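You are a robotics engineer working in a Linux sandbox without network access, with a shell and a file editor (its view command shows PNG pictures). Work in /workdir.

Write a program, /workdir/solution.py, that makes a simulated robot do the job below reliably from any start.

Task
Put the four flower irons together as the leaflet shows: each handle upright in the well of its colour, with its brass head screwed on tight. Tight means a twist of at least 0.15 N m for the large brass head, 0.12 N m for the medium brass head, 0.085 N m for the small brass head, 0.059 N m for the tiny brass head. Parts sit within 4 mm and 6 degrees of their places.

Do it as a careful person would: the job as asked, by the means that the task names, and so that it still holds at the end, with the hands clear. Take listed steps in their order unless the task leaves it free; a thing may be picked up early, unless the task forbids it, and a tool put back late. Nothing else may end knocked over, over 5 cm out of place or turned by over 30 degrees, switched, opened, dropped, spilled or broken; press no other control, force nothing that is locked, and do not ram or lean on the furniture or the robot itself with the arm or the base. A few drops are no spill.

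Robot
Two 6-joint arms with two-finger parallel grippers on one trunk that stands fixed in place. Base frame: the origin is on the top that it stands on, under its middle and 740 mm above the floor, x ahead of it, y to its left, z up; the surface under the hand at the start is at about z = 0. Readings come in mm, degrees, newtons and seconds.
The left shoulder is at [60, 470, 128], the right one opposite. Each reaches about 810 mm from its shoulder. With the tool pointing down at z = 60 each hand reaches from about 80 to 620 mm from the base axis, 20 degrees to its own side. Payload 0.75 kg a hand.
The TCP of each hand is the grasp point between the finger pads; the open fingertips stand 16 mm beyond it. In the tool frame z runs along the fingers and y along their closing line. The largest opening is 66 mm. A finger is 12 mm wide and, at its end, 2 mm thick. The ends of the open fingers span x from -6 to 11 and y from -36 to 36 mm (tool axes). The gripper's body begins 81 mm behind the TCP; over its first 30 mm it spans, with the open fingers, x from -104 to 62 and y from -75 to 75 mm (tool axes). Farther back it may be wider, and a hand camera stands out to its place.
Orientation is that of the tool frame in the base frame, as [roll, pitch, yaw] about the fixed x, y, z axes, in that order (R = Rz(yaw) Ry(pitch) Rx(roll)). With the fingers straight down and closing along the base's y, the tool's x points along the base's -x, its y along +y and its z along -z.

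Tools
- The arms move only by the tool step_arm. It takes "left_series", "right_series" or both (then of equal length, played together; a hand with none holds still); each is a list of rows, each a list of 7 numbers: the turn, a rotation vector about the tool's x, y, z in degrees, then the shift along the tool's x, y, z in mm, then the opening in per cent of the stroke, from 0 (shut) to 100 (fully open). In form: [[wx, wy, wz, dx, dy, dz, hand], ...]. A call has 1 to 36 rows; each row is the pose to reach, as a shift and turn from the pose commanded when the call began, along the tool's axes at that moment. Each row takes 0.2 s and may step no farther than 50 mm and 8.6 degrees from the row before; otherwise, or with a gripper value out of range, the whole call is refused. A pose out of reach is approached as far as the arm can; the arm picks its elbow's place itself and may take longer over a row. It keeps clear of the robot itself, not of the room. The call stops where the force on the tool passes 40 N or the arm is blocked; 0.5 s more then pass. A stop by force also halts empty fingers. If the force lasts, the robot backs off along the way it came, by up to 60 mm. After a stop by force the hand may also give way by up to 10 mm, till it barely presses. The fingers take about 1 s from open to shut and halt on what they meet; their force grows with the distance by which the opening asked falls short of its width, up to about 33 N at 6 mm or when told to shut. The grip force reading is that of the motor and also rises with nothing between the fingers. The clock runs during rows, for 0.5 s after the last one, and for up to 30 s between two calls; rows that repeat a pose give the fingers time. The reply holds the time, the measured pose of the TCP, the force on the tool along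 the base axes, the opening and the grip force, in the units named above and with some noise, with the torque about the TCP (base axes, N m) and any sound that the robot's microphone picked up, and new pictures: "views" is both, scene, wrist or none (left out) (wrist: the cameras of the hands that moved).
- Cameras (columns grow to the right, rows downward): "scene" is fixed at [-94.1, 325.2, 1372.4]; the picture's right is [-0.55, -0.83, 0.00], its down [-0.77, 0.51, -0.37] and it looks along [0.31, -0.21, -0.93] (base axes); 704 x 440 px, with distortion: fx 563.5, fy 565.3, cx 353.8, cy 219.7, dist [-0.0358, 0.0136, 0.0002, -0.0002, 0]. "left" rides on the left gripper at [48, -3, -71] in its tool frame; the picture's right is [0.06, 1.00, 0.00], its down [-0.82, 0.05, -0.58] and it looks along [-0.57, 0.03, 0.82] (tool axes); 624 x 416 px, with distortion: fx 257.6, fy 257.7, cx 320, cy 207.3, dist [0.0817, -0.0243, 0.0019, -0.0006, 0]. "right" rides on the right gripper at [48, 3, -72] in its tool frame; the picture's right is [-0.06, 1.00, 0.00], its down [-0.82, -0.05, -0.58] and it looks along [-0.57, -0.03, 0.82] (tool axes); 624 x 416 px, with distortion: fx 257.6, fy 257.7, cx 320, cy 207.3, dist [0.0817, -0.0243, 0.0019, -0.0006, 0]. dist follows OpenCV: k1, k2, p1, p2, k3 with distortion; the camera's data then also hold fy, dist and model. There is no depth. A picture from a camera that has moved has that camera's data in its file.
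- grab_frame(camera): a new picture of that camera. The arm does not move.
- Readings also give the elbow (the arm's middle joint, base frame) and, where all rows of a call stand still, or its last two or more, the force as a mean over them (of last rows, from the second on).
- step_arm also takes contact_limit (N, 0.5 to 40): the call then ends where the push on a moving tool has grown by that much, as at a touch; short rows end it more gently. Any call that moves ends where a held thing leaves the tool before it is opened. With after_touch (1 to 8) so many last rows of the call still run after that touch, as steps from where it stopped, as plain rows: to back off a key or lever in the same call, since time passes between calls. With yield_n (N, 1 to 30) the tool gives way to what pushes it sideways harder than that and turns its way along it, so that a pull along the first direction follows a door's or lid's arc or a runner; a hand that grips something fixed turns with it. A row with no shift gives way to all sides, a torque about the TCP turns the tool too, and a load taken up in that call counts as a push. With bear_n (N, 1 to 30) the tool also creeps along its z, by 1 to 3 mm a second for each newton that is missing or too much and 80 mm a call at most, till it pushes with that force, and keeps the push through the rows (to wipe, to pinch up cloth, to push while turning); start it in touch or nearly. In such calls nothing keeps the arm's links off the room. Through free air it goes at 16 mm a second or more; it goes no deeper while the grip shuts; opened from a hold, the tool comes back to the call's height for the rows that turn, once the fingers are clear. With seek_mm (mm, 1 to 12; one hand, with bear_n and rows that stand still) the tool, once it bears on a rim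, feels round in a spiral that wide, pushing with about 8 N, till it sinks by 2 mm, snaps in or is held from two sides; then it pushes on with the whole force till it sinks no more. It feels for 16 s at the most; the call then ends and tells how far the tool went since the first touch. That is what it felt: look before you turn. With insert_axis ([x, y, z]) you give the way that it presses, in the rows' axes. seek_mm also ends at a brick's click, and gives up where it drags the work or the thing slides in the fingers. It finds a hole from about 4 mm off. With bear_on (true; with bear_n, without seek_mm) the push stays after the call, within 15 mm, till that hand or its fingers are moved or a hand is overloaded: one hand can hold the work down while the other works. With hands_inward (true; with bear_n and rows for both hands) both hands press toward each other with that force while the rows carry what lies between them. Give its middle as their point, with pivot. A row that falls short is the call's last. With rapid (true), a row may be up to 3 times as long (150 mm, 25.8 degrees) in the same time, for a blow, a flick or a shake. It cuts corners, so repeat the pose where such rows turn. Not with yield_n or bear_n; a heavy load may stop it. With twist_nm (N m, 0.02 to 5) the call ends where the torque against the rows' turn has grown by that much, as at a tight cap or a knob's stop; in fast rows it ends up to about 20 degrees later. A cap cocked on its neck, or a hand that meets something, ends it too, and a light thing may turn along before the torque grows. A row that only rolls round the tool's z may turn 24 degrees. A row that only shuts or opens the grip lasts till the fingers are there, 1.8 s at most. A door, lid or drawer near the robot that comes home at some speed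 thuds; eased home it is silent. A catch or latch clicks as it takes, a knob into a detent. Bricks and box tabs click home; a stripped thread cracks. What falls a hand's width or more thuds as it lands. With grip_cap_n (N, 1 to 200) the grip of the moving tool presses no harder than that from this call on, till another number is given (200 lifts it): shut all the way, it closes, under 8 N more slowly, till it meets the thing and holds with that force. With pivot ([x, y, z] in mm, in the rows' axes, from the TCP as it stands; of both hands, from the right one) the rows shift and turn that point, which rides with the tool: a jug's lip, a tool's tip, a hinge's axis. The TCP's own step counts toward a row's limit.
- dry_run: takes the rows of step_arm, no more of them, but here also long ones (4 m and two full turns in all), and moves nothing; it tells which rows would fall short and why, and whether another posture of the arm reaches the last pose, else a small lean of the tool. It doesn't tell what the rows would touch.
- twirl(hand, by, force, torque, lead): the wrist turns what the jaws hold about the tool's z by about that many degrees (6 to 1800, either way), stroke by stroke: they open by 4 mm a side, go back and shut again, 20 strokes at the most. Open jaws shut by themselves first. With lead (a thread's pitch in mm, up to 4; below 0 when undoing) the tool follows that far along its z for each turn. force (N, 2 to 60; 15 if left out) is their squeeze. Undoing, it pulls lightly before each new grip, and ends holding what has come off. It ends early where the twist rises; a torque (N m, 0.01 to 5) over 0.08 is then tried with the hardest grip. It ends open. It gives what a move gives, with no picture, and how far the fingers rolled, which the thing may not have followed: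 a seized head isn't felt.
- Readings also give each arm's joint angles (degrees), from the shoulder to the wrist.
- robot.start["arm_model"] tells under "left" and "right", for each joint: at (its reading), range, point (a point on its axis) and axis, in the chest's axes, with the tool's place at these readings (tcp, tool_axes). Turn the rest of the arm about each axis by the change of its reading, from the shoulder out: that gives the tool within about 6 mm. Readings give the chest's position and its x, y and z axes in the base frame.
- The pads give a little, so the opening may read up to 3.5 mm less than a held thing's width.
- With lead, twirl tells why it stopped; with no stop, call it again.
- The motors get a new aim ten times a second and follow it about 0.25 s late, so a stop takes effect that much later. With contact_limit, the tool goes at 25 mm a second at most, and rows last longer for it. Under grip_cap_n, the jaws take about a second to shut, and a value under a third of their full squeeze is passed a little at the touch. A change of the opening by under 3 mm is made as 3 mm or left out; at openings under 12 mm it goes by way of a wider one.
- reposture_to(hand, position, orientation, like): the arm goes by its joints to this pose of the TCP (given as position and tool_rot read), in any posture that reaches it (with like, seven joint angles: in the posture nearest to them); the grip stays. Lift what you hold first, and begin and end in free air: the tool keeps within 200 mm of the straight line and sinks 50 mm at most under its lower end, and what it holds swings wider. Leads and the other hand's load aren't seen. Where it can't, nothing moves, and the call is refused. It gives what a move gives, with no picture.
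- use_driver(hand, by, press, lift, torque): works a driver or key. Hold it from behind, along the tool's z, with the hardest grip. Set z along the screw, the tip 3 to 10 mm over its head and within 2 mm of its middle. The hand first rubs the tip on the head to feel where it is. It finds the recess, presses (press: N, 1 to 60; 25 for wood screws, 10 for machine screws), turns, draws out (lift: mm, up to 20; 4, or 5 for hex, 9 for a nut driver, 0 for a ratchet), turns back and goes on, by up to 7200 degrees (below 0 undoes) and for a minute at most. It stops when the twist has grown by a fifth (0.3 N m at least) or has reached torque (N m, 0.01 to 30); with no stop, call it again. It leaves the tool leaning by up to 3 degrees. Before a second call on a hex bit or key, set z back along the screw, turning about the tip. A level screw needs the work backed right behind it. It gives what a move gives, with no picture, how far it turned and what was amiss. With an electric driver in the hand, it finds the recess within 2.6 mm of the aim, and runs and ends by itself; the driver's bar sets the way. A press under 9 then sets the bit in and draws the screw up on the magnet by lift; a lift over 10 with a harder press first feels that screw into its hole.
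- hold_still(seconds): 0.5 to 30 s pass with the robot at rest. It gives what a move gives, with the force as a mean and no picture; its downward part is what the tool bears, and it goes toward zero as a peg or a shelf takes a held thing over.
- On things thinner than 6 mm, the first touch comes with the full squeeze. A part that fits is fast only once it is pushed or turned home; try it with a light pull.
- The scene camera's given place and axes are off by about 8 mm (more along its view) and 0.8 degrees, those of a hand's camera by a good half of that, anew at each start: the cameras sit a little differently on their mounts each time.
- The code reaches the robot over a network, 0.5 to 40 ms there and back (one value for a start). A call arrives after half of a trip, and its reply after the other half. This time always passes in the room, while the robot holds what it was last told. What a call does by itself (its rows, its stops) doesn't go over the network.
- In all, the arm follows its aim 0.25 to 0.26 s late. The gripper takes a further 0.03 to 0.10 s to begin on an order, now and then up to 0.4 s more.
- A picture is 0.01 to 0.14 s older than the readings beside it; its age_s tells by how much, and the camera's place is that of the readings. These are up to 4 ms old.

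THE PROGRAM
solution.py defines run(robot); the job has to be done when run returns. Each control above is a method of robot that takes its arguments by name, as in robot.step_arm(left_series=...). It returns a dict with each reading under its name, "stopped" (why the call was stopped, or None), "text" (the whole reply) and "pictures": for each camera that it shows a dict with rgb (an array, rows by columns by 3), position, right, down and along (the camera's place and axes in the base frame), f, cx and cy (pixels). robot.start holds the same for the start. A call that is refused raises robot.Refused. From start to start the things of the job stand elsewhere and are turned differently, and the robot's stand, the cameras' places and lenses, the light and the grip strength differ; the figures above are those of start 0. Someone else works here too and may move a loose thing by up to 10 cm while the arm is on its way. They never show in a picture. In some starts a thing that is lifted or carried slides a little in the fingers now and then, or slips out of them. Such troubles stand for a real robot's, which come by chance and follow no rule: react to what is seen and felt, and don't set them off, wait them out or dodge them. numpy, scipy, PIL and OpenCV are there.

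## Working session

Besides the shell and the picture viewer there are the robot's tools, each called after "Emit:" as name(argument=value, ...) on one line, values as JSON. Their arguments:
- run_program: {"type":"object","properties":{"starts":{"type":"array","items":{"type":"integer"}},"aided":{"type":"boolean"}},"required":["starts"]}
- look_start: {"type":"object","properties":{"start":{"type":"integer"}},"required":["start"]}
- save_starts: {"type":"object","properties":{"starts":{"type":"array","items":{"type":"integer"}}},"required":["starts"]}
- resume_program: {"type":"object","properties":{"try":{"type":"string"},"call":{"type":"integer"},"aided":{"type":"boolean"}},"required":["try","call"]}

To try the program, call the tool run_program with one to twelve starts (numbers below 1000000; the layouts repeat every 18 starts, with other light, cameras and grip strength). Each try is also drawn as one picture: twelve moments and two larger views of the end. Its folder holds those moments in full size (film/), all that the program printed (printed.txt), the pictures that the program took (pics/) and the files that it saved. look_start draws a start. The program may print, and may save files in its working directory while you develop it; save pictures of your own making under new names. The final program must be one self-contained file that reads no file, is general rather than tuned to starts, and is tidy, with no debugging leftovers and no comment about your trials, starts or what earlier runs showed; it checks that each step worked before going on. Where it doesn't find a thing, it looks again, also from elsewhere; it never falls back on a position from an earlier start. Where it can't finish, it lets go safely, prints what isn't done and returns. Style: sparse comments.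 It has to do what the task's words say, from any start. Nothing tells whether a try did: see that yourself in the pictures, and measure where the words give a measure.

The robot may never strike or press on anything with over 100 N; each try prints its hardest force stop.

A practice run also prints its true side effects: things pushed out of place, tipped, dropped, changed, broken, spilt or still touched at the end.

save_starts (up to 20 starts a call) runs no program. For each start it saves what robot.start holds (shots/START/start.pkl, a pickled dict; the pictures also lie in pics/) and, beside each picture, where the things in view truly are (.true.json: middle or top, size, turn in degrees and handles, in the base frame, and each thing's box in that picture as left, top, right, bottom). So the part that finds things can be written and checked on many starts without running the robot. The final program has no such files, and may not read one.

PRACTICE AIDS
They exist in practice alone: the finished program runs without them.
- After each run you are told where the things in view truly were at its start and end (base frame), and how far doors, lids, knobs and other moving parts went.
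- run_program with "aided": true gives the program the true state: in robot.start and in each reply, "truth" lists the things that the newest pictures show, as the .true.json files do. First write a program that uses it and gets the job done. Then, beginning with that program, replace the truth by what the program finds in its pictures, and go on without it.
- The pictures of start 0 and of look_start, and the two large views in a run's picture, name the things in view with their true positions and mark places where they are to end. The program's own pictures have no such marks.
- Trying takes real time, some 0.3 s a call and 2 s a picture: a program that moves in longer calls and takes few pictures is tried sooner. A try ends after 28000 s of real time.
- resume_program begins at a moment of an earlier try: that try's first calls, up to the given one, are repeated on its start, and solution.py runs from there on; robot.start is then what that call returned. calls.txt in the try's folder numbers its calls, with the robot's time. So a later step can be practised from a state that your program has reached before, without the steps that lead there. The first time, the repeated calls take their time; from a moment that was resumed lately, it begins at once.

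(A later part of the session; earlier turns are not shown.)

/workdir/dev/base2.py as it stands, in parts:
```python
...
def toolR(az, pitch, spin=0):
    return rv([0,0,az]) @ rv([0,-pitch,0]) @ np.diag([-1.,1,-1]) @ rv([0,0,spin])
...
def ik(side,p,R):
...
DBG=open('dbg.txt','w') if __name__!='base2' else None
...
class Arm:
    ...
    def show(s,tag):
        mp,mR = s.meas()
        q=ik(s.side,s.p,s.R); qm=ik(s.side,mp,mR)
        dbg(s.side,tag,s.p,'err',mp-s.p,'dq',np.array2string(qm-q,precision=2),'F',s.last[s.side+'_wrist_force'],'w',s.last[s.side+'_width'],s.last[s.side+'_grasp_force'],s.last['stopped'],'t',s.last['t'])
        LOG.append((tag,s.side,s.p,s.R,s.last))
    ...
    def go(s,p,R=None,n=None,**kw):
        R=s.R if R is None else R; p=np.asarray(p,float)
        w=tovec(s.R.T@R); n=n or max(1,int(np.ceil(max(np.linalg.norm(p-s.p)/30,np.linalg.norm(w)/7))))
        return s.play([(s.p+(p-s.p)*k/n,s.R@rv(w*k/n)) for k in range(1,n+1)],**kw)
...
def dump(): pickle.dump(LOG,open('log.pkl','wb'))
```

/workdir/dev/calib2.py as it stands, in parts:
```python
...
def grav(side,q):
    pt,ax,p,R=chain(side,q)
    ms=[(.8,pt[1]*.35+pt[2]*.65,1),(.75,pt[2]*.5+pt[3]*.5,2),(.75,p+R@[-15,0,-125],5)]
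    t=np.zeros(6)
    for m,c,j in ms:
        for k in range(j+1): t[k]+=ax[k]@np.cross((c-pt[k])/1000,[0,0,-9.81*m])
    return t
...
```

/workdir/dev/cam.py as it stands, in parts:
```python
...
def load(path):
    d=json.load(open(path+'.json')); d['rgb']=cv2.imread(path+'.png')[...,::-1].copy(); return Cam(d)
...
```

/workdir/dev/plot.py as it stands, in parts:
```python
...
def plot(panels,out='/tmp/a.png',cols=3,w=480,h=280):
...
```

View /tmp/a.png

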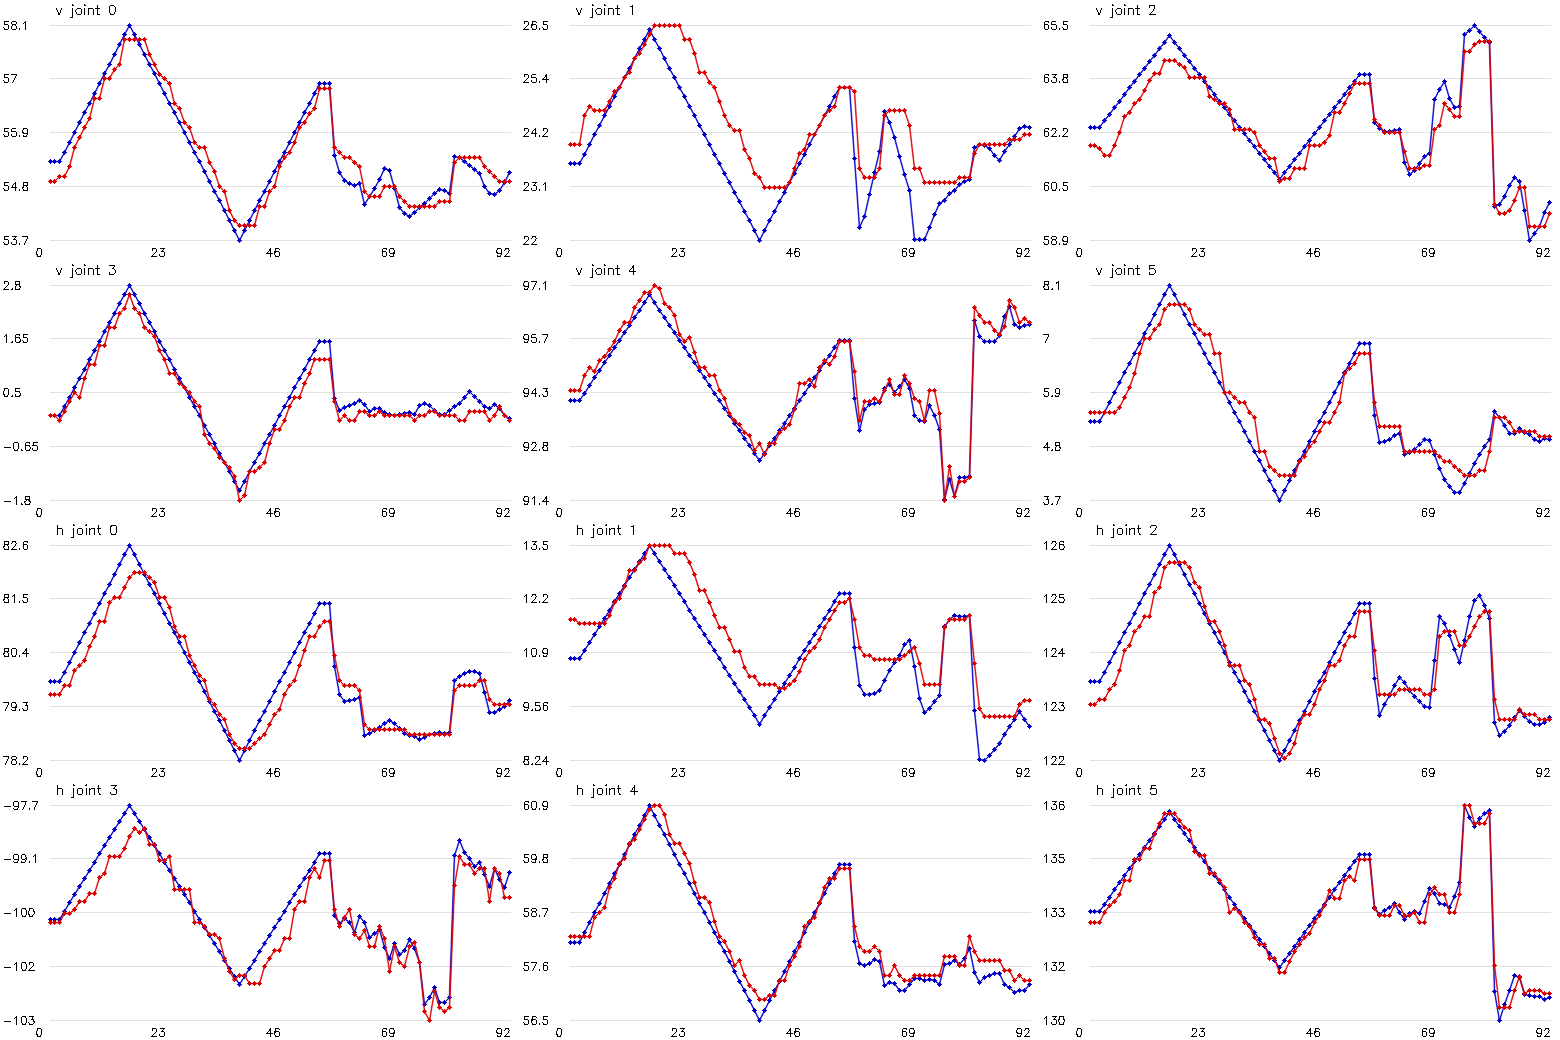

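```bash
mkdir -p /workdir/src; cd /workdir; cat > src/a_geom.py <<'EOF'
import cv2
import numpy as np
from scipy.optimize import least_squares
from scipy.spatial.transform import Rotation

# Units: mm, degrees, N. Poses are 4 x 4 matrices in the base frame.
X, Y, Z = np.eye(3)


class Trouble(Exception):
    """A step that did not work."""


# ---------------------------------------------------------------- geometry

def norm(v):
    return np.linalg.norm(v, axis=-1)


def unit(v):
    v = np.asarray(v, float)
    return v / np.maximum(norm(v), 1e-12)[..., None]


def turn(v):
    return cv2.Rodrigues(np.radians(np.asarray(v, float)))[0]


def rotvec(R):
    return Rotation.from_matrix(R).as_rotvec(degrees=True)


def angle(a, b):
    return np.degrees(np.arccos(np.clip(np.sum(unit(a) * unit(b), -1), -1, 1)))


def pose(R=np.eye(3), p=(0, 0, 0)):
    T = np.eye(4)
    T[:3, :3], T[:3, 3] = R, p
    return T


def inv(T):
    return pose(T[:3, :3].T, -T[:3, :3].T @ T[:3, 3])


def apply(T, P):
    return np.asarray(P, float) @ T[:3, :3].T + T[:3, 3]


def shifted(T, d):
    return pose(T[:3, :3], T[:3, 3] + d)


def nudge(v):
    return pose(turn(v[:3]), v[3:6])


def twist(T):
    return np.r_[rotvec(T[:3, :3]), T[:3, 3]]


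def heading(az):
    return np.array([np.cos(np.radians(az)), np.sin(np.radians(az)), 0])


def azimuth(v):
    return np.degrees(np.arctan2(v[1], v[0]))


def tool_axes(az, pitch=0, spin=0):
    """Fingers straight down at pitch 0, level and pointing along az at pitch 90."""
    return turn(az * Z) @ turn(-pitch * Y) @ np.diag([-1., 1, -1]) @ turn(spin * Z)


def frame(z, y):
    z = unit(z)
    y = unit(y - z * np.dot(y, z))
    return np.stack([np.cross(y, z), y, z], 1)


def swing(a, b):
    """The least rotation that takes direction a to direction b."""
    return turn(unit(np.cross(a, b)) * angle(a, b))


def blend(A, B, t):
    w = rotvec(A[:3, :3].T @ B[:3, :3])
    return pose(A[:3, :3] @ turn(w * t), A[:3, 3] + t * (B[:3, 3] - A[:3, 3]))


def jacobian(fun, x, step=1e-2):
    r = fun(x)
    return r, np.stack([(fun(x + step * e) - r) / step for e in np.eye(len(x))], 1)


# -------------------------------------------------------------- kinematics

UPPER_ARM, FOREARM, HAND, ELBOW_OFFSET = 305.94, 300., 200., 11.31
JOINT_LOW = np.array([-175., -104, 2, -175, -105, -175])
JOINT_HIGH = np.array([175., 70, 178, 175, 126, 175])


def shoulder(sign):
    return np.array([60., -470. * sign, 128.])


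def links(sign, q):
    """Elbow, wrist and tool pose; sign is 1 for the right arm, -1 for the left."""
    R = turn(sign * q[0] * Z)
    elbow = shoulder(sign) + UPPER_ARM * (R @ turn((q[1] + ELBOW_OFFSET) * Y))[:, 2]
    R = R @ turn((q[1] + q[2]) * Y)
    wrist = elbow + FOREARM * R[:, 2]
    R = R @ turn(sign * q[3] * Z) @ turn(q[4] * Y) @ turn(sign * q[5] * Z)
    return elbow, wrist, pose(R, wrist + HAND * R[:, 2])


def forward(sign, q):
    return links(sign, q)[2]


def inverse(sign, T):
    d = T[:3, 3] - HAND * T[:3, 2] - shoulder(sign)
    span = norm(d)
    if not 100 < span < UPPER_ARM + FOREARM - 0.2:
        return None
    bend = np.degrees(np.arccos((span ** 2 - UPPER_ARM ** 2 - FOREARM ** 2) / (2 * UPPER_ARM * FOREARM)))
    lean = angle(d, Z) - np.degrees(np.arccos((UPPER_ARM ** 2 + span ** 2 - FOREARM ** 2) / (2 * UPPER_ARM * span)))
    W = (turn(azimuth(d) * Z) @ turn((lean + bend) * Y)).T @ T[:3, :3]
    return np.array([sign * azimuth(d), lean - ELBOW_OFFSET, bend + ELBOW_OFFSET, sign * azimuth(W[:, 2]),
                     angle(W[:, 2], Z), sign * azimuth([-W[2, 0], W[2, 1]])])

EOF
cat > src/b_view.py <<'EOF'

# ---------------------------------------------------------------- pictures

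class View:
    """A picture with its lens and the camera's pose."""

    def __init__(self, picture):
        self.rgb = np.asarray(picture['rgb'])[..., :3]
        self.smooth = cv2.GaussianBlur(self.rgb.astype(np.float32), (0, 0), 0.7)
        u, _, vt = np.linalg.svd(np.array([picture[k] for k in ('right', 'down', 'along')], float).T)
        self.T = self.reported = pose(u @ vt, picture['position'])
        self.K = np.array([[picture['f'], 0, picture['cx']],
                           [0, picture.get('fy', picture['f']), picture['cy']], [0, 0, 1.]])
        self.dist = np.array(picture.get('dist', np.zeros(5)), float)
        self.hidden = np.zeros(self.rgb.shape[:2], np.uint8)

    @property
    def eye(self):
        return self.T[:3, 3]

    def project(self, P, T=None):
        """Pixels of points; far outside the picture for points beside or behind the camera."""
        T = self.T if T is None else T
        c = (np.asarray(P, float) - T[:3, 3]) @ T[:3, :3]
        ahead = c[..., 2] > 0.45 * norm(c)
        depth = np.where(ahead, c[..., 2], 1e9)
        x, y = c[..., 0] / depth, c[..., 1] / depth
        r2 = x * x + y * y
        k1, k2, p1, p2, k3 = self.dist
        g = 1 + r2 * (k1 + r2 * (k2 + r2 * k3))
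        uv = np.stack([x * g + 2 * p1 * x * y + p2 * (r2 + 2 * x * x),
                       y * g + p1 * (r2 + 2 * y * y) + 2 * p2 * x * y], -1)
        return np.where(ahead[..., None], uv * self.K[[0, 1], [0, 1]] + self.K[:2, 2], -1000.)

    def rays(self, uv):
        uv = np.asarray(uv, float)
        flat = cv2.undistortPointsIter(uv.reshape(-1, 1, 2), self.K, self.dist, None, None, (3, 20, 1e-7))
        d = np.concatenate([flat.reshape(uv.shape), np.ones(uv.shape[:-1] + (1,))], -1)
        return unit(d) @ self.T[:3, :3].T

    def at_height(self, uv, z):
        d = self.rays(uv)
        return self.eye + d * ((z - self.eye[2]) / np.minimum(d[..., 2], -1e-3))[..., None]

    def sample(self, image, uv, border=0, how=cv2.INTER_LINEAR):
        uv = np.asarray(uv, np.float32)
        grid = uv.reshape(-1, uv.shape[-2], 2)
        out = cv2.remap(image, grid[..., 0], grid[..., 1], how, borderValue=(border,) * 4)
        return out.reshape(uv.shape[:-1] + image.shape[2:])

    def blind(self, uv):
        return self.sample(self.hidden, uv, 1, cv2.INTER_NEAREST) > 0

    def profiles(self, P, tangent, outward, reach, T=None):
        """Colours along short lines across the model's edges at the points P."""
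        uv = self.project(P, T)
        t = unit(self.project(P + 0.1 * tangent, T) - uv)
        n = np.stack([t[:, 1], -t[:, 0]], 1)
        n *= np.sign(np.sum((self.project(P + 0.1 * outward, T) - uv) * n, 1))[:, None]
        steps = np.arange(-reach - 1, reach + 1.01, 0.5)
        line = uv[:, None] + steps[:, None] * n[:, None]
        return uv, n, steps, self.sample(self.smooth, line, how=cv2.INTER_CUBIC), ~self.blind(line).any(1)


def peaks(strength, steps):
    """Place and height of each row's highest inner peak."""
    inner = strength[:, 1:-1]
    top = (inner >= strength[:, :-2]) & (inner >= strength[:, 2:])
    i = np.where(top, inner, -1e9).argmax(1) + 1
    a, b, c = (strength[np.arange(len(i)), i + k] for k in (-1, 0, 1))
    shift = np.clip(0.5 * (a - c) / np.minimum(a - 2 * b + c, -1e-6), -0.5, 0.5)
    return steps[i] + shift * (steps[1] - steps[0]), np.where(top.any(1), b, 0)


def dark_parts(view):
    """The black robot parts in a picture."""
    f = cv2.GaussianBlur(view.smooth, (0, 0), 1.0)
    v = f.max(-1)
    dark = (v < 0.36 * np.percentile(v, 80)) & (abs(f[..., 0] - f[..., 2]) < 15)
    dark = cv2.morphologyEx(dark.astype(np.uint8), cv2.MORPH_OPEN, np.ones((5, 5), np.uint8))
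    _, labels, stats, _ = cv2.connectedComponentsWithStats(dark)
    large = stats[:, 4] > 3000
    large[0] = False
    return cv2.dilate(large[labels].astype(np.uint8), np.ones((9, 9), np.uint8))

EOF
cat > src/c_stand.py <<'EOF'

# ------------------------------------------------- the stand, and calibration

STAND_SIZE, WELL_PITCH, WELL_RADIUS = np.array([70., 270., 49.]), 66., 14.45
WELLS = np.array([[0, (1.5 - k) * WELL_PITCH, STAND_SIZE[2]] for k in range(4)])


def box_edges(size, holes, radius):
    """Points, tangents, outward normals and kinds (0 rim, 1 top edge, 2 foot) of a drilled box."""
    w, l, h = size
    rows = [(c + radius * heading(a), heading(a + 90), heading(a), 0) for c in holes for a in range(0, 360, 12)]
    for s in (-1, 1):
        rows += [([s * w / 2, t * l, h], Y, s * X, 1) for t in np.linspace(-0.48, 0.48, 40)]
        rows += [([t * w, s * l / 2, h], X, s * Y, 1) for t in np.linspace(-0.42, 0.42, 10)]
    return [np.array(column, float) for column in zip(*rows)]


STAND_EDGES = box_edges(STAND_SIZE, WELLS, WELL_RADIUS)


def wood_score(view):
    f = view.smooth
    warm = np.clip((f[..., 0] - f[..., 2] - 15) / 40, 0, 1)
    light = np.clip((f[..., 0] / np.percentile(f[..., 0], 97) - 0.35) / 0.2, 0, 1)
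    return np.where(view.hidden > 0, 0, 2 * warm * light - 1).astype(np.float32)


def match_box(view, size, holes, radius, centre, span, yaws, scales):
    """Best match of a drilled box's top in the picture: score, pose and apparent scale."""
    res, half = 2., size[1] / 2 + 36
    grid = np.arange(-span - half, span + half + 0.1, res)
    gx, gy = np.meshgrid(centre[0] + grid, centre[1] + grid, indexing='ij')
    plan = view.sample(wood_score(view), view.project(np.stack([gx, gy, np.full(gx.shape, size[2])], -1)))
    tx, ty = np.meshgrid(*[np.arange(-half, half + 0.1, res)] * 2, indexing='ij')
    best = (-np.inf,)
    for yaw in yaws:
        for scale in scales:
            c, s = heading(yaw)[:2] / scale
            u, v = tx * c + ty * s, ty * c - tx * s
            out = np.maximum(abs(u) - size[0] / 2, abs(v) - size[1] / 2)
            template = np.where(out < 0, 1., np.where(out < 10, -0.5, 0))
            for hole in holes:
                template[np.hypot(u - hole[0], v - hole[1]) < radius] = -4
            score = cv2.matchTemplate(plan, template.astype(np.float32), cv2.TM_CCORR)
            score *= res ** 2 / (scale * size[0] * size[1])
            i, j = np.unravel_index(score.argmax(), score.shape)
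            if score[i, j] > best[0]:
                best = (score[i, j], pose(turn(yaw * Z), [gx[i, j] + half, gy[i, j] + half, 0]), scale)
    return best


def box_edge_points(view, edges, T, reach):
    """Where the box's edges lie in the picture; T is the camera in the box's frame."""
    P, tangent, outward, kind = edges
    uv, n, steps, colours, ok = view.profiles(P, tangent, outward, reach, T)
    g = colours[:, 2:] - colours[:, :-2]
    bright, cool = g[..., 0] + g[..., 1], g[..., 2] - g[..., 0]
    facing = np.sum((T[:3, 3] - P) * outward, 1) / norm(T[:3, 3] - P)
    strength = np.where((kind == 0)[:, None], bright, np.where((facing > 0)[:, None], -bright, cool))
    offset, height = peaks(strength, steps[1:-1])
    ok &= (height > 6) & ((kind == 0) | (facing < -0.005) | (facing > 0.07))
    return ok, uv + offset[:, None] * n, n


def sight_stand(view, centre, span):
    """The camera's pose in the stand's frame, with its weight matrix; None if not seen well."""
    score, place, scale = match_box(view, STAND_SIZE, WELLS, WELL_RADIUS, centre, span,
                                    range(-12, 13, 3), (0.9, 0.95, 1, 1.05, 1.1))
    if score < 0.3:
        return None
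    marks = np.array([[u, v, STAND_SIZE[2]] for u in (-35, 35) for v in (-100, -33, 33, 100)])
    target = view.project(apply(place, marks * [scale, scale, 1]))
    seen = target[:, 0] > -999
    T0 = inv(place) @ view.T
    x = least_squares(lambda v: np.r_[(view.project(marks, T0 @ nudge(v)) - target)[seen].ravel(),
                                      0.5 * v[:3], 0.1 * v[3:]], np.zeros(6)).x
    T = T0 @ nudge(x)
    for reach in (10, 8, 6, 4, 3, 2, 2):
        ok, found, n = box_edge_points(view, STAND_EDGES, T, reach)
        if ok.sum() < 70:
            return None

        def misfit(v):
            return np.sum((view.project(STAND_EDGES[0][ok], T @ nudge(v)) - found[ok]) * n[ok], 1)

        fit = least_squares(lambda v: np.r_[misfit(v), 0.02 * v[:3]], np.zeros(6), loss='cauchy', f_scale=reach / 4)
        T = T @ nudge(fit.x)
    r, J = jacobian(misfit, np.zeros(6))
    good = abs(r + J @ np.zeros(6)) < 0.6
    if good.sum() < 70 or good.mean() < 0.7:
        return None
    spread = np.linalg.inv(J[good].T @ J[good] / 0.45 ** 2 + 1e-4 * np.eye(6)) + np.diag([0.04] * 3 + [0.2] * 3) ** 2
    return T, np.linalg.cholesky(np.linalg.inv(spread)).T


JOINT_SPREAD = np.array([1., 0.7, 0.7, 2.5, 2.5, 3.])
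MOUNT_SPREAD = np.array([0.4, 0.4, 0.4, 5., 5., 5.])


def calibrate(arms, stand):
    """Fits each arm's joint offsets and camera mount, and the stand's place, to all sightings."""

    def misfit(x):
        place = inv(pose(turn(x[2] * Z), [x[0], x[1], 0]))
        out = [x[2:3] / 3]
        for arm, v in zip(arms, x[3:].reshape(-1, 12)):
            out += [v[:6] / JOINT_SPREAD, v[6:] / MOUNT_SPREAD]
            for q, camera, T, weight in arm.sightings:
                model = place @ forward(arm.sign, q + v[:6]) @ camera @ nudge(v[6:])
                out.append(weight @ twist(inv(T) @ model))
        return np.concatenate(out)

    x = np.concatenate([stand[:2, 3], [azimuth(stand[:, 0])]] + [np.r_[a.offsets, a.mount_error] for a in arms])
    for _ in range(5):
        r, J = jacobian(misfit, x, 1e-3)
        w = 1 / np.sqrt(1 + (r / 3) ** 2) ** (0.5 if _ < 2 else 1)
        x = x - np.linalg.lstsq(J * w[:, None], r * w, rcond=None)[0]
    for arm, v in zip(arms, x[3:].reshape(-1, 12)):
        arm.offsets, arm.mount_error = v[:6], v[6:]
    dbg('calibrated', x[:3], 'rms', np.sqrt(np.mean(r ** 2)), 'max', abs(r).max(), *x[3:].reshape(-1, 12))  #DBG
    calibrate.cov = np.linalg.inv(J.T @ J)  #DBG
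    return pose(turn(x[2] * Z), [x[0], x[1], 0])

EOF
cat > dev/dbghead.py <<'EOF'
import pickle, os, time
np.set_printoptions(precision=2, suppress=True, linewidth=200)
_DBG = None
def dbg(*a):
    if _DBG: print(*a, file=_DBG, flush=True)
    elif os.environ.get('DBG'): print(*a)
def dbg_open():
    global _DBG
    _DBG = open('dbg.txt', 'w')
EOF
cat > dev/lib.py <<'EOF'
import glob, os
_here=os.path.dirname(os.path.abspath(__file__))
for _f in ['/workdir/src/a_geom.py','/workdir/dev/dbghead.py']+sorted(glob.glob('/workdir/src/[b-y]_*.py')):
    exec(compile(open(_f).read(),_f,'exec'))
EOF
cat > /tmp/t.py <<'EOF'
import sys; sys.path.insert(0,'dev')
from lib import *
class A: pass
for run,cen in (('runs/004_start0',(338,20)),('runs/004_start2',(288,-31))):
    log=[l for l in pickle.load(open(run+'/log.pkl','rb')) if l[0]=='cal']
    arms=[]
    t=time.time()
    for side,sign in (('left',-1),('right',1)):
        a=A(); a.sign=sign; a.offsets=np.zeros(6); a.mount_error=np.zeros(6); a.sightings=[]; arms.append(a)
        for l in log:
            if l[1]!=side: continue
            v=View(l[4]['pictures'][side]); v.hidden=dark_parts(v)
            s=sight_stand(v,cen,26)
            if s is None: print('none'); continue
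            q=np.delete(l[4][side+'_joint angles'],2)
            a.sightings.append((q,inv(forward(sign,q))@v.reported,*s))
    print(time.time()-t)
    S=calibrate(arms,pose(p=[*cen,0])); print(np.sqrt(np.diag(calibrate.cov)))
    full=[a.sightings for a in arms]
    for k in range(3):
        for a,f in zip(arms,full): a.sightings=f[k*8:k*8+8]
        calibrate(arms,S)
EOF
DBG=1 python3 /tmp/t.py
```

```text
7.758934736251831
calibrated [340.45  19.59  -0.01] rms 0.9018271028294842 max 3.4702223944870747 [-1.31 -0.03  0.23  2.77 -1.22 -0.96  0.23  0.06  0.03  4.66  5.72 -0.5 ] [-0.96  0.14 -0.38  1.97 -0.73 -0.18 -0.16  0.2   0.21 -4.23  0.71  9.13]
[0.22 0.15 0.04 0.03 0.04 0.05 0.02 0.03 0.4  0.02 0.23 0.32 0.32 0.14 0.15 0.02 0.04 0.04 0.02 0.03 0.4  0.02 0.23 0.32 0.31 0.15 0.18]
calibrated [340.03  19.63   0.01] rms 0.7316863389882317 max 1.9162412168928007 [-1.27 -0.04  0.23  2.81 -1.15 -0.88  0.23  0.05  0.03  4.75  5.67 -0.46] [-0.9   0.01 -0.27  1.95 -0.76 -0.11 -0.11  0.21  0.17 -4.34  0.48  9.58]
calibrated [340.86  19.38  -0.1 ] rms 0.8062993742923786 max 2.364408648852245 [-1.37  0.18 -0.01  2.82 -1.14 -1.11  0.18  0.05  0.03  4.93  5.63 -1.12] [-1.    0.23 -0.44  1.98 -0.71 -0.1  -0.15  0.21  0.18 -4.22  1.02  8.6 ]
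calibrated [340.61  19.83   0.08] rms 0.7846102525519559 max 1.9911245963067217 [-1.29 -0.18  0.43  2.69 -1.34 -0.84  0.28  0.08  0.05  4.35  5.82 -0.07] [-0.95  0.2  -0.46  1.95 -0.7  -0.24 -0.2   0.2   0.17 -4.18  0.72  9.18]
8.118288278579712
calibrated [289.3  -30.05   0.46] rms 0.9760467991149432 max 4.212784670375325 [-0.05 -0.54  0.1   0.07 -1.72  4.58  0.32  0.08 -0.09  1.5  -1.05 -3.6 ] [ 0.32  0.49 -0.66 -0.48 -1.82 -0.9  -0.18  0.3   0.18  0.91 -3.93 -7.16]
[0.26 0.15 0.04 0.03 0.05 0.05 0.02 0.03 0.4  0.02 0.23 0.32 0.37 0.14 0.18 0.03 0.05 0.05 0.02 0.03 0.4  0.03 0.23 0.32 0.4  0.15 0.18]
calibrated [288.58 -29.58   0.46] rms 0.8909021091432949 max 3.1097134927917915 [ 0.01 -0.61  0.32  0.08 -1.77  4.68  0.2  -0.04 -0.11  2.12 -0.98 -4.11] [ 0.41  0.37 -0.5  -0.49 -1.95 -0.81 -0.11  0.23  0.13  1.46 -3.8  -6.85]
calibrated [288.83 -30.05   0.53] rms 0.7859820587101922 max 3.0098530387083935 [-0.01 -0.53  0.03  0.13 -1.64  4.74  0.34  0.08 -0.03  1.38 -1.03 -3.53] [ 0.39  0.49 -0.65 -0.51 -1.83 -0.9  -0.22  0.31  0.17  0.82 -4.14 -7.32]
calibrated [289.77 -30.02   0.41] rms 0.7852276556249691 max 3.1737433885014776 [-0.14 -0.39 -0.08  0.12 -1.62  4.5   0.35  0.02 -0.08  1.69 -0.83 -4.01] [ 0.27  0.5  -0.7  -0.47 -1.83 -0.92 -0.16  0.32  0.19  0.75 -3.86 -7.01]
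```

```bash
cd /workdir; cat dev/base2.py > solution.py; cat >> solution.py <<'EOF'
def run(robot):
    A={s:Arm(robot,s) for s in ('left','right')}
    A['right'].go([300,-430,250],toolR(0,0))
    a=A['left']; p=np.array([330,80,200.]); R=toolR(-50,0)
    a.go(p,R,hold=2)
    for amp in (0.01,0.2,1.0):
        for k in range(14): a.go(p+[0,amp*(k%2),0],n=1,tag='t%g'%amp)
    for k in range(14): a.go(p+[0,k%2,0],n=1,hold=4,tag='hold')
    for k in range(14): a.go(p+[0,k%2,0],n=5,tag='slow')
    for k in range(14): a.go(p+[0,k%2,0],n=1,tag='lim',contact_limit=30)
    for k in range(14): a.go(p,toolR(-50,0,5*(k%2)),n=1,tag='roll')
    for k in range(14):
        a.last=robot.reposture_to(hand='left',position=list(p+[0,k%2,0]),orientation=list(Rot.from_matrix(R).as_euler('xyz',degrees=True))); a.p,a.R=p+[0,k%2,0],R; a.show('rep')
    dbg(a.last['text'])
    for k in range(14): a.go(p+[0,0,30*(k%2)],tag='updown')
    dump()
EOF
cat > /tmp/t.py <<'EOF'
import sys,glob; sys.path.insert(0,'dev')
from base2 import *
from plot import plot
log=pickle.load(open(sorted(glob.glob('runs/*'))[-1]+'/log.pkl','rb'))[2:]
pan=[]
qc=np.array([ik('left',l[2],l[3]) for l in log]); qm=np.array([np.delete(l[4]['left_joint angles'],2) for l in log])
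for j in range(6): pan.append((f'joint {j}',[(range(len(log)),qc[:,j]),(range(len(log)),qm[:,j])]))
for j in range(3): pan.append((f'pos {j}',[(range(len(log)),[l[2][j] for l in log]),(range(len(log)),[l[4]['left_position'][j] for l in log])]))
plot(pan,w=520,h=260)
print([l[4]['t'] for l in log][::7])
EOF
```

```text
(no output)
```

Emit:
run_program(starts=[0], aided=true)

```text
start 0: the program ran to its end; ended at 118 s after 128 calls; force stops 0; side effects: none; picture: runs/006_start0/film.png
truly, at the start (base frame, mm): red iron handle middle [411.0, 320.0, 22.0], turned -64.0 degrees; green iron handle middle [359.0, 428.0, 22.0], turned -64.0 degrees; blue iron handle middle [437.0, 266.0, 22.0], turned -64.0 degrees; yellow iron handle middle [385.0, 374.0, 22.0], turned -64.0 degrees; large brass head middle [412.0, -74.0, 13.0], turned 155.0 degrees; medium brass head middle [416.0, -367.0, 10.0], turned 67.0 degrees; small brass head middle [407.0, -187.0, 8.0], turned -17.0 degrees; tiny brass head middle [237.0, -330.0, 45.0], turned -100.0 degrees; drilled block middle [242.0, -300.0, 21.0], turned -100.0 degrees; leaflet middle [627.0, 37.0, 133.0], turned -89.0 degrees; handle rest middle [398.0, 347.0, 7.0], turned -64.0 degrees
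truly, at the end (base frame, mm): red iron handle middle [411.0, 320.0, 22.0], turned -64.0 degrees; green iron handle middle [359.0, 428.0, 22.0], turned -64.0 degrees; blue iron handle middle [437.0, 266.0, 22.0], turned -64.0 degrees; yellow iron handle middle [385.0, 374.0, 22.0], turned -64.0 degrees; large brass head middle [412.0, -74.0, 13.0], turned 155.0 degrees; medium brass head middle [416.0, -367.0, 10.0], turned 67.0 degrees; small brass head middle [407.0, -187.0, 8.0], turned -17.0 degrees; tiny brass head middle [237.0, -330.0, 45.0], turned -100.0 degrees; drilled block middle [242.0, -300.0, 21.0], turned -100.0 degrees; leaflet middle [627.0, 37.0, 133.0], turned -89.0 degrees; handle rest middle [398.0, 347.0, 7.0], turned -64.0 degrees; grey stock box middle [648.0, -430.0, 29.0], turned -88.0 degrees
```

```bash
cd /workdir; python3 /tmp/t.py
```

```text
[6.2, 11.1, 16.1, 21.1, 26.1, 31.1, 36.9, 47.5, 58.0, 68.6, 78.4, 83.4, 88.4, 93.3, 98.4, 103.5, 108.5, 113.5]
```

View /tmp/a.png

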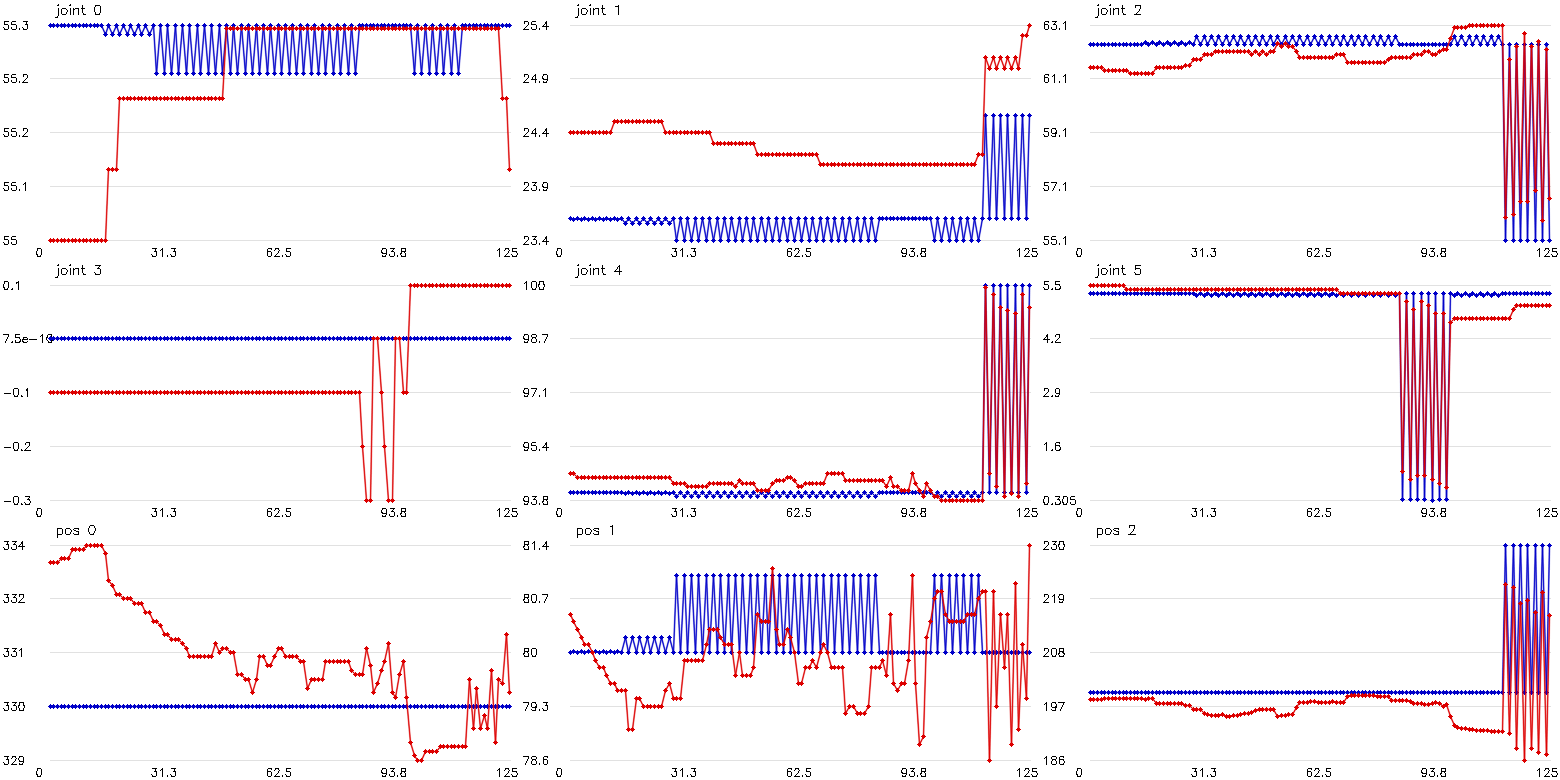

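```bash
cd /workdir; cat > /tmp/t.py <<'EOF'
import sys,glob; sys.path.insert(0,'dev')
from calib2 import *
from plot import plot
rows=[]
for run in ('runs/004_start0','runs/004_start2'):
    log=pickle.load(open(run+'/log.pkl','rb')); prev={}
    for l in log:
        s=l[1]; qc=ik(s,l[2],l[3]); qm=np.delete(l[4][s+'_joint angles'],2)
        if s in prev: rows.append((qm-qc,qc-prev[s],grav(s,qc),qc))
        prev[s]=qc
E,D,G,Q=[np.array(x) for x in zip(*rows)]
pan=[]
for j in range(6):
    up=D[:,j]>2; dn=D[:,j]<-2; x=G[:,j] if j not in (0,5) else abs(D[:,j])
    pan.append((f'joint {j} err vs gravity (blue: q rising)',[(x[up],E[up,j],0),(x[dn],E[dn,j],0)]))
    m=up|dn; A=np.stack([np.ones(m.sum()),G[m,j],np.sign(D[m,j]),np.sign(D[m,j])*abs(G[m,j])],1)
    c=np.linalg.lstsq(A,E[m,j],rcond=None)[0]; print(j,c.round(3).tolist(),(E[m,j]-A@c).std())
plot(pan,w=520,h=300)
EOF
python3 /tmp/t.py
```

```text
0 [0.035, 0.0, -0.161, 0.0] 0.21579465334183462
1 [-0.699, 0.187, -0.347, -0.04] 0.3492581068062939
2 [-5.318, 1.524, 2.521, -0.811] 0.5514039831063461
3 [-0.208, -0.585, -0.115, 0.188] 0.2437661578800456
4 [0.216, -0.745, -0.011, -0.285] 0.31200557967997006
5 [-0.026, -0.637, -0.338, 7.425] 0.2821322786955726
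```

View /tmp/a.png

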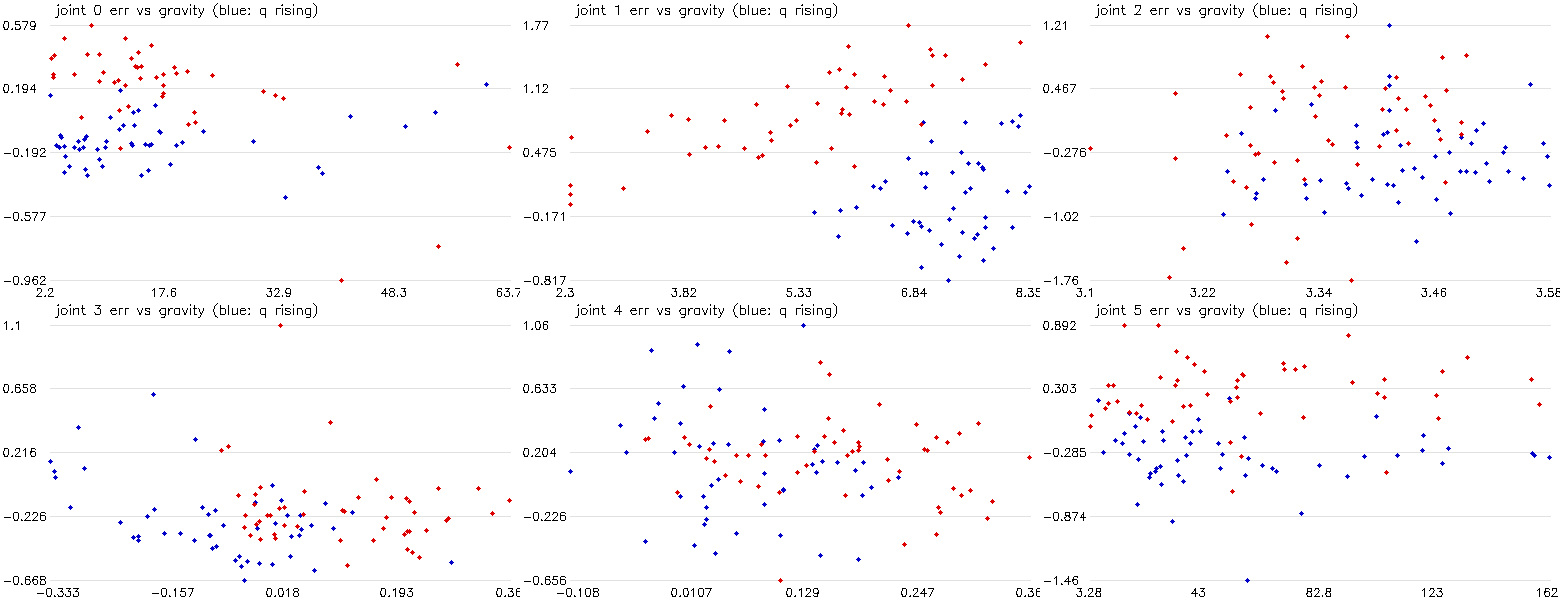

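```bash
cd /workdir; cat > src/d_arm.py <<'EOF'

# -------------------------------------------------------------------- arms

FULL_OPENING = 66.
JOINT_PLAY = np.array([0.22, 0.5, 0.25, 0.1, 0.08, 0.25])


class Arm:
    """One arm: its true pose, and moves that make up for the joints' sag and friction."""

    def __init__(self, robot, side, latest):
        self.robot, self.side, self.latest = robot, side, latest
        self.sign = 1 if side == 'right' else -1
        self.offsets, self.mount_error, self.sightings = np.zeros(6), np.zeros(6), []
        self.sag = np.zeros(6)
        self.aim, self.opening = self.reported, FULL_OPENING
        self.mount = inv(self.reported) @ View(robot.start['pictures'][side]).reported

    def reading(self, name):
        return np.array(self.latest[f'{self.side}_{name}'], float)

    @property
    def reported(self):
        return pose(Rotation.from_euler('xyz', self.reading('tool_rot'), degrees=True).as_matrix(),
                    self.reading('position'))

    @property
    def motors(self):
        return np.delete(self.reading('joint angles'), 2)

    @property
    def q(self):
        return self.motors + self.offsets

    @property
    def correction(self):
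        return forward(self.sign, self.q) @ inv(forward(self.sign, self.motors))

    @property
    def T(self):
        return self.correction @ self.reported

    @property
    def width(self):
        return float(self.reading('width'))

    @property
    def camera(self):
        """The camera's true pose in the tool frame."""
        return self.mount @ nudge(self.mount_error)

    def call(self, tool, **arguments):
        reply = getattr(self.robot, tool)(**arguments)
        self.latest.update(reply)
        return reply

    def play(self, aims, **options):
        """Sends poses as rows. Returns why it stopped, or None."""
        for first in range(0, len(aims), 36):
            part, before = aims[first:first + 36], self.motors
            rows = [[*map(float, twist(inv(self.aim) @ T)), 100 * self.opening / FULL_OPENING] for T in part]
            reply = self.call('step_arm', **{self.side + '_series': rows}, **options)
            self.aim = part[-1]
            dbg('  ', self.side, len(rows), 'rows', 'at', self.T[:3, 3], 'lag', (self.reported - self.aim)[:3, 3], 'F', self.reading('wrist_force'), 'w', self.width, self.latest[self.side + '_grasp_force'], 't', reply['t'], reply['stopped'] or '', options or '')  #DBG
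            if reply['stopped'] or norm(self.reported[:3, 3] - self.aim[:3, 3]) > 45:
                dbg(reply['text'])  #DBG
                self.aim = self.reported
                return reply['stopped'] or 'fell short'
            self.learn_sag(before)

    def learn_sag(self, before):
        aimed = inverse(self.sign, self.aim)
        if aimed is not None:
            lead, moved = aimed - self.motors, self.motors - before
            sag = np.where(abs(moved) > 0.15, lead - np.sign(moved) * JOINT_PLAY,
                           np.clip(self.sag, lead - JOINT_PLAY, lead + JOINT_PLAY))
            self.sag = np.clip(sag, -2.5, 2.5)

    def follow(self, path, speed=1., rest=0, **options):
        """Moves through true joint angles, leading each joint by its sag and friction."""
        aimed = inverse(self.sign, self.aim)
        last = self.q
        lead = self.sag if aimed is None else aimed - self.motors
        aims = [self.aim]
        for q in path:
            lead = np.where(abs(q - last) > 0.1, self.sag + np.sign(q - last) * JOINT_PLAY, lead)
            last = np.where(abs(q - last) > 0.1, q, last)
            aims.append(forward(self.sign, np.clip(q - self.offsets + lead, JOINT_LOW + 0.5, JOINT_HIGH - 0.5)))
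        cost = np.cumsum([0] + [max(norm(d[3:]) / 40, norm(d[:3]) / 7.5, 1e-6) / speed
                                for d in (twist(inv(a) @ b) for a, b in zip(aims, aims[1:]))])
        marks = np.interp(np.linspace(0, cost[-1], int(np.ceil(cost[-1])) + 1)[1:], cost, np.arange(len(aims)))
        index = np.minimum(marks.astype(int), len(aims) - 2)
        rows = [blend(aims[i], aims[i + 1], m - i) for i, m in zip(index, marks)]
        return self.play(rows + rows[-1:] * rest, **options)

    def line(self, A, B, step=8.):
        """Joint angles along a straight move, or None where it is out of reach."""
        d = twist(inv(A) @ B)
        n = int(max(norm(d[3:]) / step, norm(d[:3]) / 3)) + 1
        path = [inverse(self.sign, blend(A, B, k / n)) for k in range(1, n + 1)]
        return None if any(q is None for q in path) else path

    def move(self, T, speed=0.5, **options):
        path = self.line(self.T, T)
        if path is None:
            raise Trouble('out of reach')
        return self.follow(path, speed, **options)

    def steer(self, point, target):
        """Shifts a point of the tool across its z with the wrist alone, whose friction is least."""
        q = self.q
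        _, J = jacobian(lambda v: apply(forward(self.sign, q + np.r_[0, 0, 0, v, 0]), point), np.zeros(2))
        change = np.linalg.solve(J.T @ J + 0.3 * np.eye(2), J.T @ (target - apply(self.T, point)))
        aimed = inverse(self.sign, self.aim)
        self.play([forward(self.sign, aimed + np.r_[0, 0, 0, np.clip(change, -2, 2), 0])] * 2)

    def settle(self, T, point=np.zeros(3), across=1., along=2., tilt=1.5, tries=8):
        """Corrects until the tool's point lies where it would at T. Returns whether it does."""
        target = apply(T, point)
        for k in range(tries + 1):
            now = self.T
            miss = (target - apply(now, point)) @ now[:3, :3]
            coarse = abs(miss[2]) > along or norm(miss[:2]) > 4 or norm(rotvec(now[:3, :3].T @ T[:3, :3])) > tilt
            dbg('     settle', miss, rotvec(now[:3, :3].T @ T[:3, :3]))  #DBG
            if not coarse and norm(miss[:2]) <= across:
                return True
            if k < tries and coarse:
                self.move(T, 0.25)
            elif k < tries:
                self.steer(point, target)
        return False

    def grip(self, opening, force=None):
        self.opening = float(np.clip(opening, 0, FULL_OPENING))
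        options = {} if force is None else {'grip_cap_n': force}
        self.play([self.aim] * 3, **options)

    def look(self):
        view = View(self.robot.grab_frame(camera=self.side)['pictures'][self.side])
        view.T = self.correction @ view.reported @ nudge(self.mount_error)
        view.tool = view.T @ inv(self.camera)
        view.hidden = dark_parts(view)
        return view

EOF
cat > dev/dbgtail.py <<'EOF'

class Recorder:
    def __init__(self, robot):
        self._r = robot; self.start = robot.start; self.Refused = robot.Refused; self.n = 0; self.truth = {}
        self._f = open('rec.pkl', 'wb'); self._keep('start', {}, robot.start)
    def _keep(self, name, kw, r):
        for t in r.get('truth', []) or []: self.truth[t['name']] = t
        pickle.dump((self.n, name, kw, r), self._f); self._f.flush()
    def __getattr__(self, name):
        def f(**kw):
            self.n += 1
            r = getattr(self._r, name)(**kw); self._keep(name, kw, r)
            if name == 'grab_frame': dbg('   [call %d picture %s]' % (self.n, kw))
            return r
        return f
    def __reduce__(self): return (_the_robot, ())
_ROBOT = None
def _the_robot(): return _ROBOT
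class _Unp(pickle.Unpickler):
    def find_class(self, m, n):
        return globals()[n] if n in globals() and m.split('.')[0] not in ('numpy', 'scipy', 'builtins') else super().find_class(m, n)
def checkpoint(name, obj):
    import types, sys
    mod = types.ModuleType('ckpt'); sys.modules['ckpt'] = mod
    for k, v in list(globals().items()):
        if (isinstance(v, type) or k == '_the_robot') and getattr(v, '__module__', None) in (__name__, 'ckpt', 'builtins') and k[0] != '_' or k == '_the_robot':
            v.__module__ = 'ckpt'; setattr(mod, k, v)
    pickle.dump((obj, _ROBOT.n, _ROBOT.truth), open('ck_%s_%d.pkl' % (name, _ROBOT.n), 'wb')); dbg('=== checkpoint', name, 'call', _ROBOT.n)
def restore(path):
    obj, n, truth = _Unp(open(path, 'rb')).load(); _ROBOT.n = n; _ROBOT.truth = truth
    return obj
def wrap(robot):
    global _ROBOT
    dbg_open(); _ROBOT = Recorder(robot)
    return _ROBOT
EOF
cat > dev/build.sh <<'EOF'
#!/bin/bash
# usage: build.sh main.py
cd /workdir
cat src/a_geom.py dev/dbghead.py dev/dbgtail.py $(ls src/[b-y]_*.py) "$@" > solution.py
python3 -m py_compile solution.py
EOF
chmod +x dev/build.sh
cat > dev/expcal.py <<'EOF'

def jline(a, q):
    q0 = a.q; n = int(abs(q - q0).max() / 2) + 1
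    return [q0 + (q - q0) * k / n for k in range(1, n + 1)]
def jgo(a, T, rest=1, speed=1):
    q = inverse(a.sign, T); assert q is not None, T
    return a.follow(jline(a, q), speed, rest)
def TP(p, az=0, pitch=0, spin=0): return pose(tool_axes(az, pitch, spin), p)
def quickcal(robot, S):
    latest = dict(robot.start); latest.pop('pictures')
    arms = [Arm(robot, s, latest) for s in ('left', 'right')]
    stand = pose(p=[*S, 0])
    for a in arms: jgo(a, TP([300, -430 * a.sign, 250]))
    for a in arms:
        for az, pitch, spin, d in ((0, -10, 0, 230), (0, 30, 0, 210), (45, -20, 0, 200), (45, 40, 0, 230), (90, -15, 0, 220), (90, 30, 20, 230), (-35, 0, 0, 220), (20, 20, -35, 190), (130, -10, 0, 220)):
            R = tool_axes(a.sign * az, pitch, a.sign * spin)
            c = apply(stand, [0, 0, 49]) - d * (R @ unit([-.33, 0, .94]))
            T = pose(R, c - R @ a.mount[:3, 3]); q = inverse(a.sign, T)
            if q is None or q[4] > 122 or T[2, 3] < 110: dbg('skip', az, pitch); continue
            jgo(a, T, rest=2); v = a.look()
            s = sight_stand(v, stand[:2, 3], 26)
            if s: a.sightings.append((a.motors, inv(forward(a.sign, a.motors)) @ v.reported, *s))
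            else: dbg('no sight')
        jgo(a, TP([300, -430 * a.sign, 250]))
    stand = calibrate(arms, stand)
    return arms, stand
EOF
cat > dev/e1.py <<'EOF'
def run(robot):
    robot = wrap(robot)
    arms, stand = quickcal(robot, (340, 20)); L, R = arms
    checkpoint('cal', (arms, stand))
    V = {}
    for a in arms:
        jgo(a, TP([200, -200 * a.sign, 120], 90 * a.sign + 10 * a.sign, 0))
        for w in (66, 44, 22, 0):
            a.grip(w); V[a.side, 'w', w] = (a.look(), a.width)
        a.grip(66); jgo(a, TP([300, -430 * a.sign, 250]))
    # the right gripper as the left camera sees it
    jgo(L, TP([250, 170, 190], -90, 55))
    for spin in (0, 90, 180):
        jgo(R, TP([250, -100, 120], 90, 0, 0) @ nudge([0, 0, spin - 90, 0, 0, 0]), rest=2); V['g', spin] = (L.look(), R.T, R.q)
    jgo(R, TP([300, -430, 250]))
    for k, (p, az, pitch) in enumerate((([411, 320, 130], 26, -20), ([411, 320, 90], 26, -30), ([380, 320, 110], 116, 0), ([411, 360, 110], -64, 0), ([500, 360, 120], -140, 10))):
        jgo(L, TP(p, az, pitch), rest=2); V['h', k] = L.look()
    for k, (p, az, pitch) in enumerate((([430, -367, 70], 0, -15), ([416, -367, 70], -23, -30), ([400, -180, 70], 73, -20), ([430, -90, 100], 65, -20), ([230, -330, 120], 0, 0), ([225, -330, 100], 0, 30))):
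        jgo(R, shifted(R.T, 80 * Z)); jgo(R, TP(np.add(p, 80 * Z), az, pitch)); R.move(TP(p, az, pitch), rest=2); V['b', k] = R.look()
    for k in range(3):
        T = shifted(R.T, [15, 0, 20]); R.move(T); R.settle(T, across=.4, along=1)
    checkpoint('pics', V)
EOF
dev/build.sh dev/expcal.py dev/e1.py
```

```text
(no output)
```

Emit:
run_program(starts=[0], aided=true)

```text
start 0: the program crashed; ended at 128 s after 77 calls; force stops 0; side effects: none; picture: runs/007_start0/film.png
truly, at the start (base frame, mm): red iron handle middle [411.0, 320.0, 22.0], turned -64.0 degrees; green iron handle middle [359.0, 428.0, 22.0], turned -64.0 degrees; blue iron handle middle [437.0, 266.0, 22.0], turned -64.0 degrees; yellow iron handle middle [385.0, 374.0, 22.0], turned -64.0 degrees; large brass head middle [412.0, -74.0, 13.0], turned 155.0 degrees; medium brass head middle [416.0, -367.0, 10.0], turned 67.0 degrees; small brass head middle [407.0, -187.0, 8.0], turned -17.0 degrees; tiny brass head middle [237.0, -330.0, 45.0], turned -100.0 degrees; drilled block middle [242.0, -300.0, 21.0], turned -100.0 degrees; leaflet middle [627.0, 37.0, 133.0], turned -89.0 degrees; handle rest middle [398.0, 347.0, 7.0], turned -64.0 degrees
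truly, at the end (base frame, mm): red iron handle middle [411.0, 320.0, 22.0], turned -64.0 degrees; green iron handle middle [359.0, 428.0, 22.0], turned -64.0 degrees; blue iron handle middle [437.0, 266.0, 22.0], turned -64.0 degrees; yellow iron handle middle [385.0, 374.0, 22.0], turned -64.0 degrees; large brass head middle [412.0, -74.0, 13.0], turned 155.0 degrees; medium brass head middle [416.0, -367.0, 10.0], turned 67.0 degrees; small brass head middle [407.0, -187.0, 8.0], turned -17.0 degrees; tiny brass head middle [237.0, -330.0, 45.0], turned -100.0 degrees; handle rest middle [398.0, 347.0, 7.0], turned -64.0 degrees; drilled block middle [242.0, -300.0, 21.0], turned -100.0 degrees; leaflet middle [627.0, 37.0, 133.0], turned -89.0 degrees; grey stock box middle [648.0, -430.0, 29.0], turned -88.0 degrees
Traceback (most recent call last):
  File "solution.py", line 573, in run
    jgo(R, shifted(R.T, 80 * Z)); jgo(R, TP(np.add(p, 80 * Z), az, pitch)); R.move(TP(p, az, pitch), rest=2); V['b', k] = R.look()
                                  ~~~^^^^^^^^^^^^^^^^^^^^^^^^^^^^^^^^^^^^^
  File "solution.py", line 534, in jgo
    q = inverse(a.sign, T); assert q is not None, T
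                                   ^^^^^^^^^^^^^
AssertionError: [[ -0.4   -0.91  -0.14 430.  ]
 [ -0.85   0.42  -0.31 -90.  ]
 [  0.34   0.    -0.94 180.  ]
 [  0.     0.     0.     1.  ]]
```

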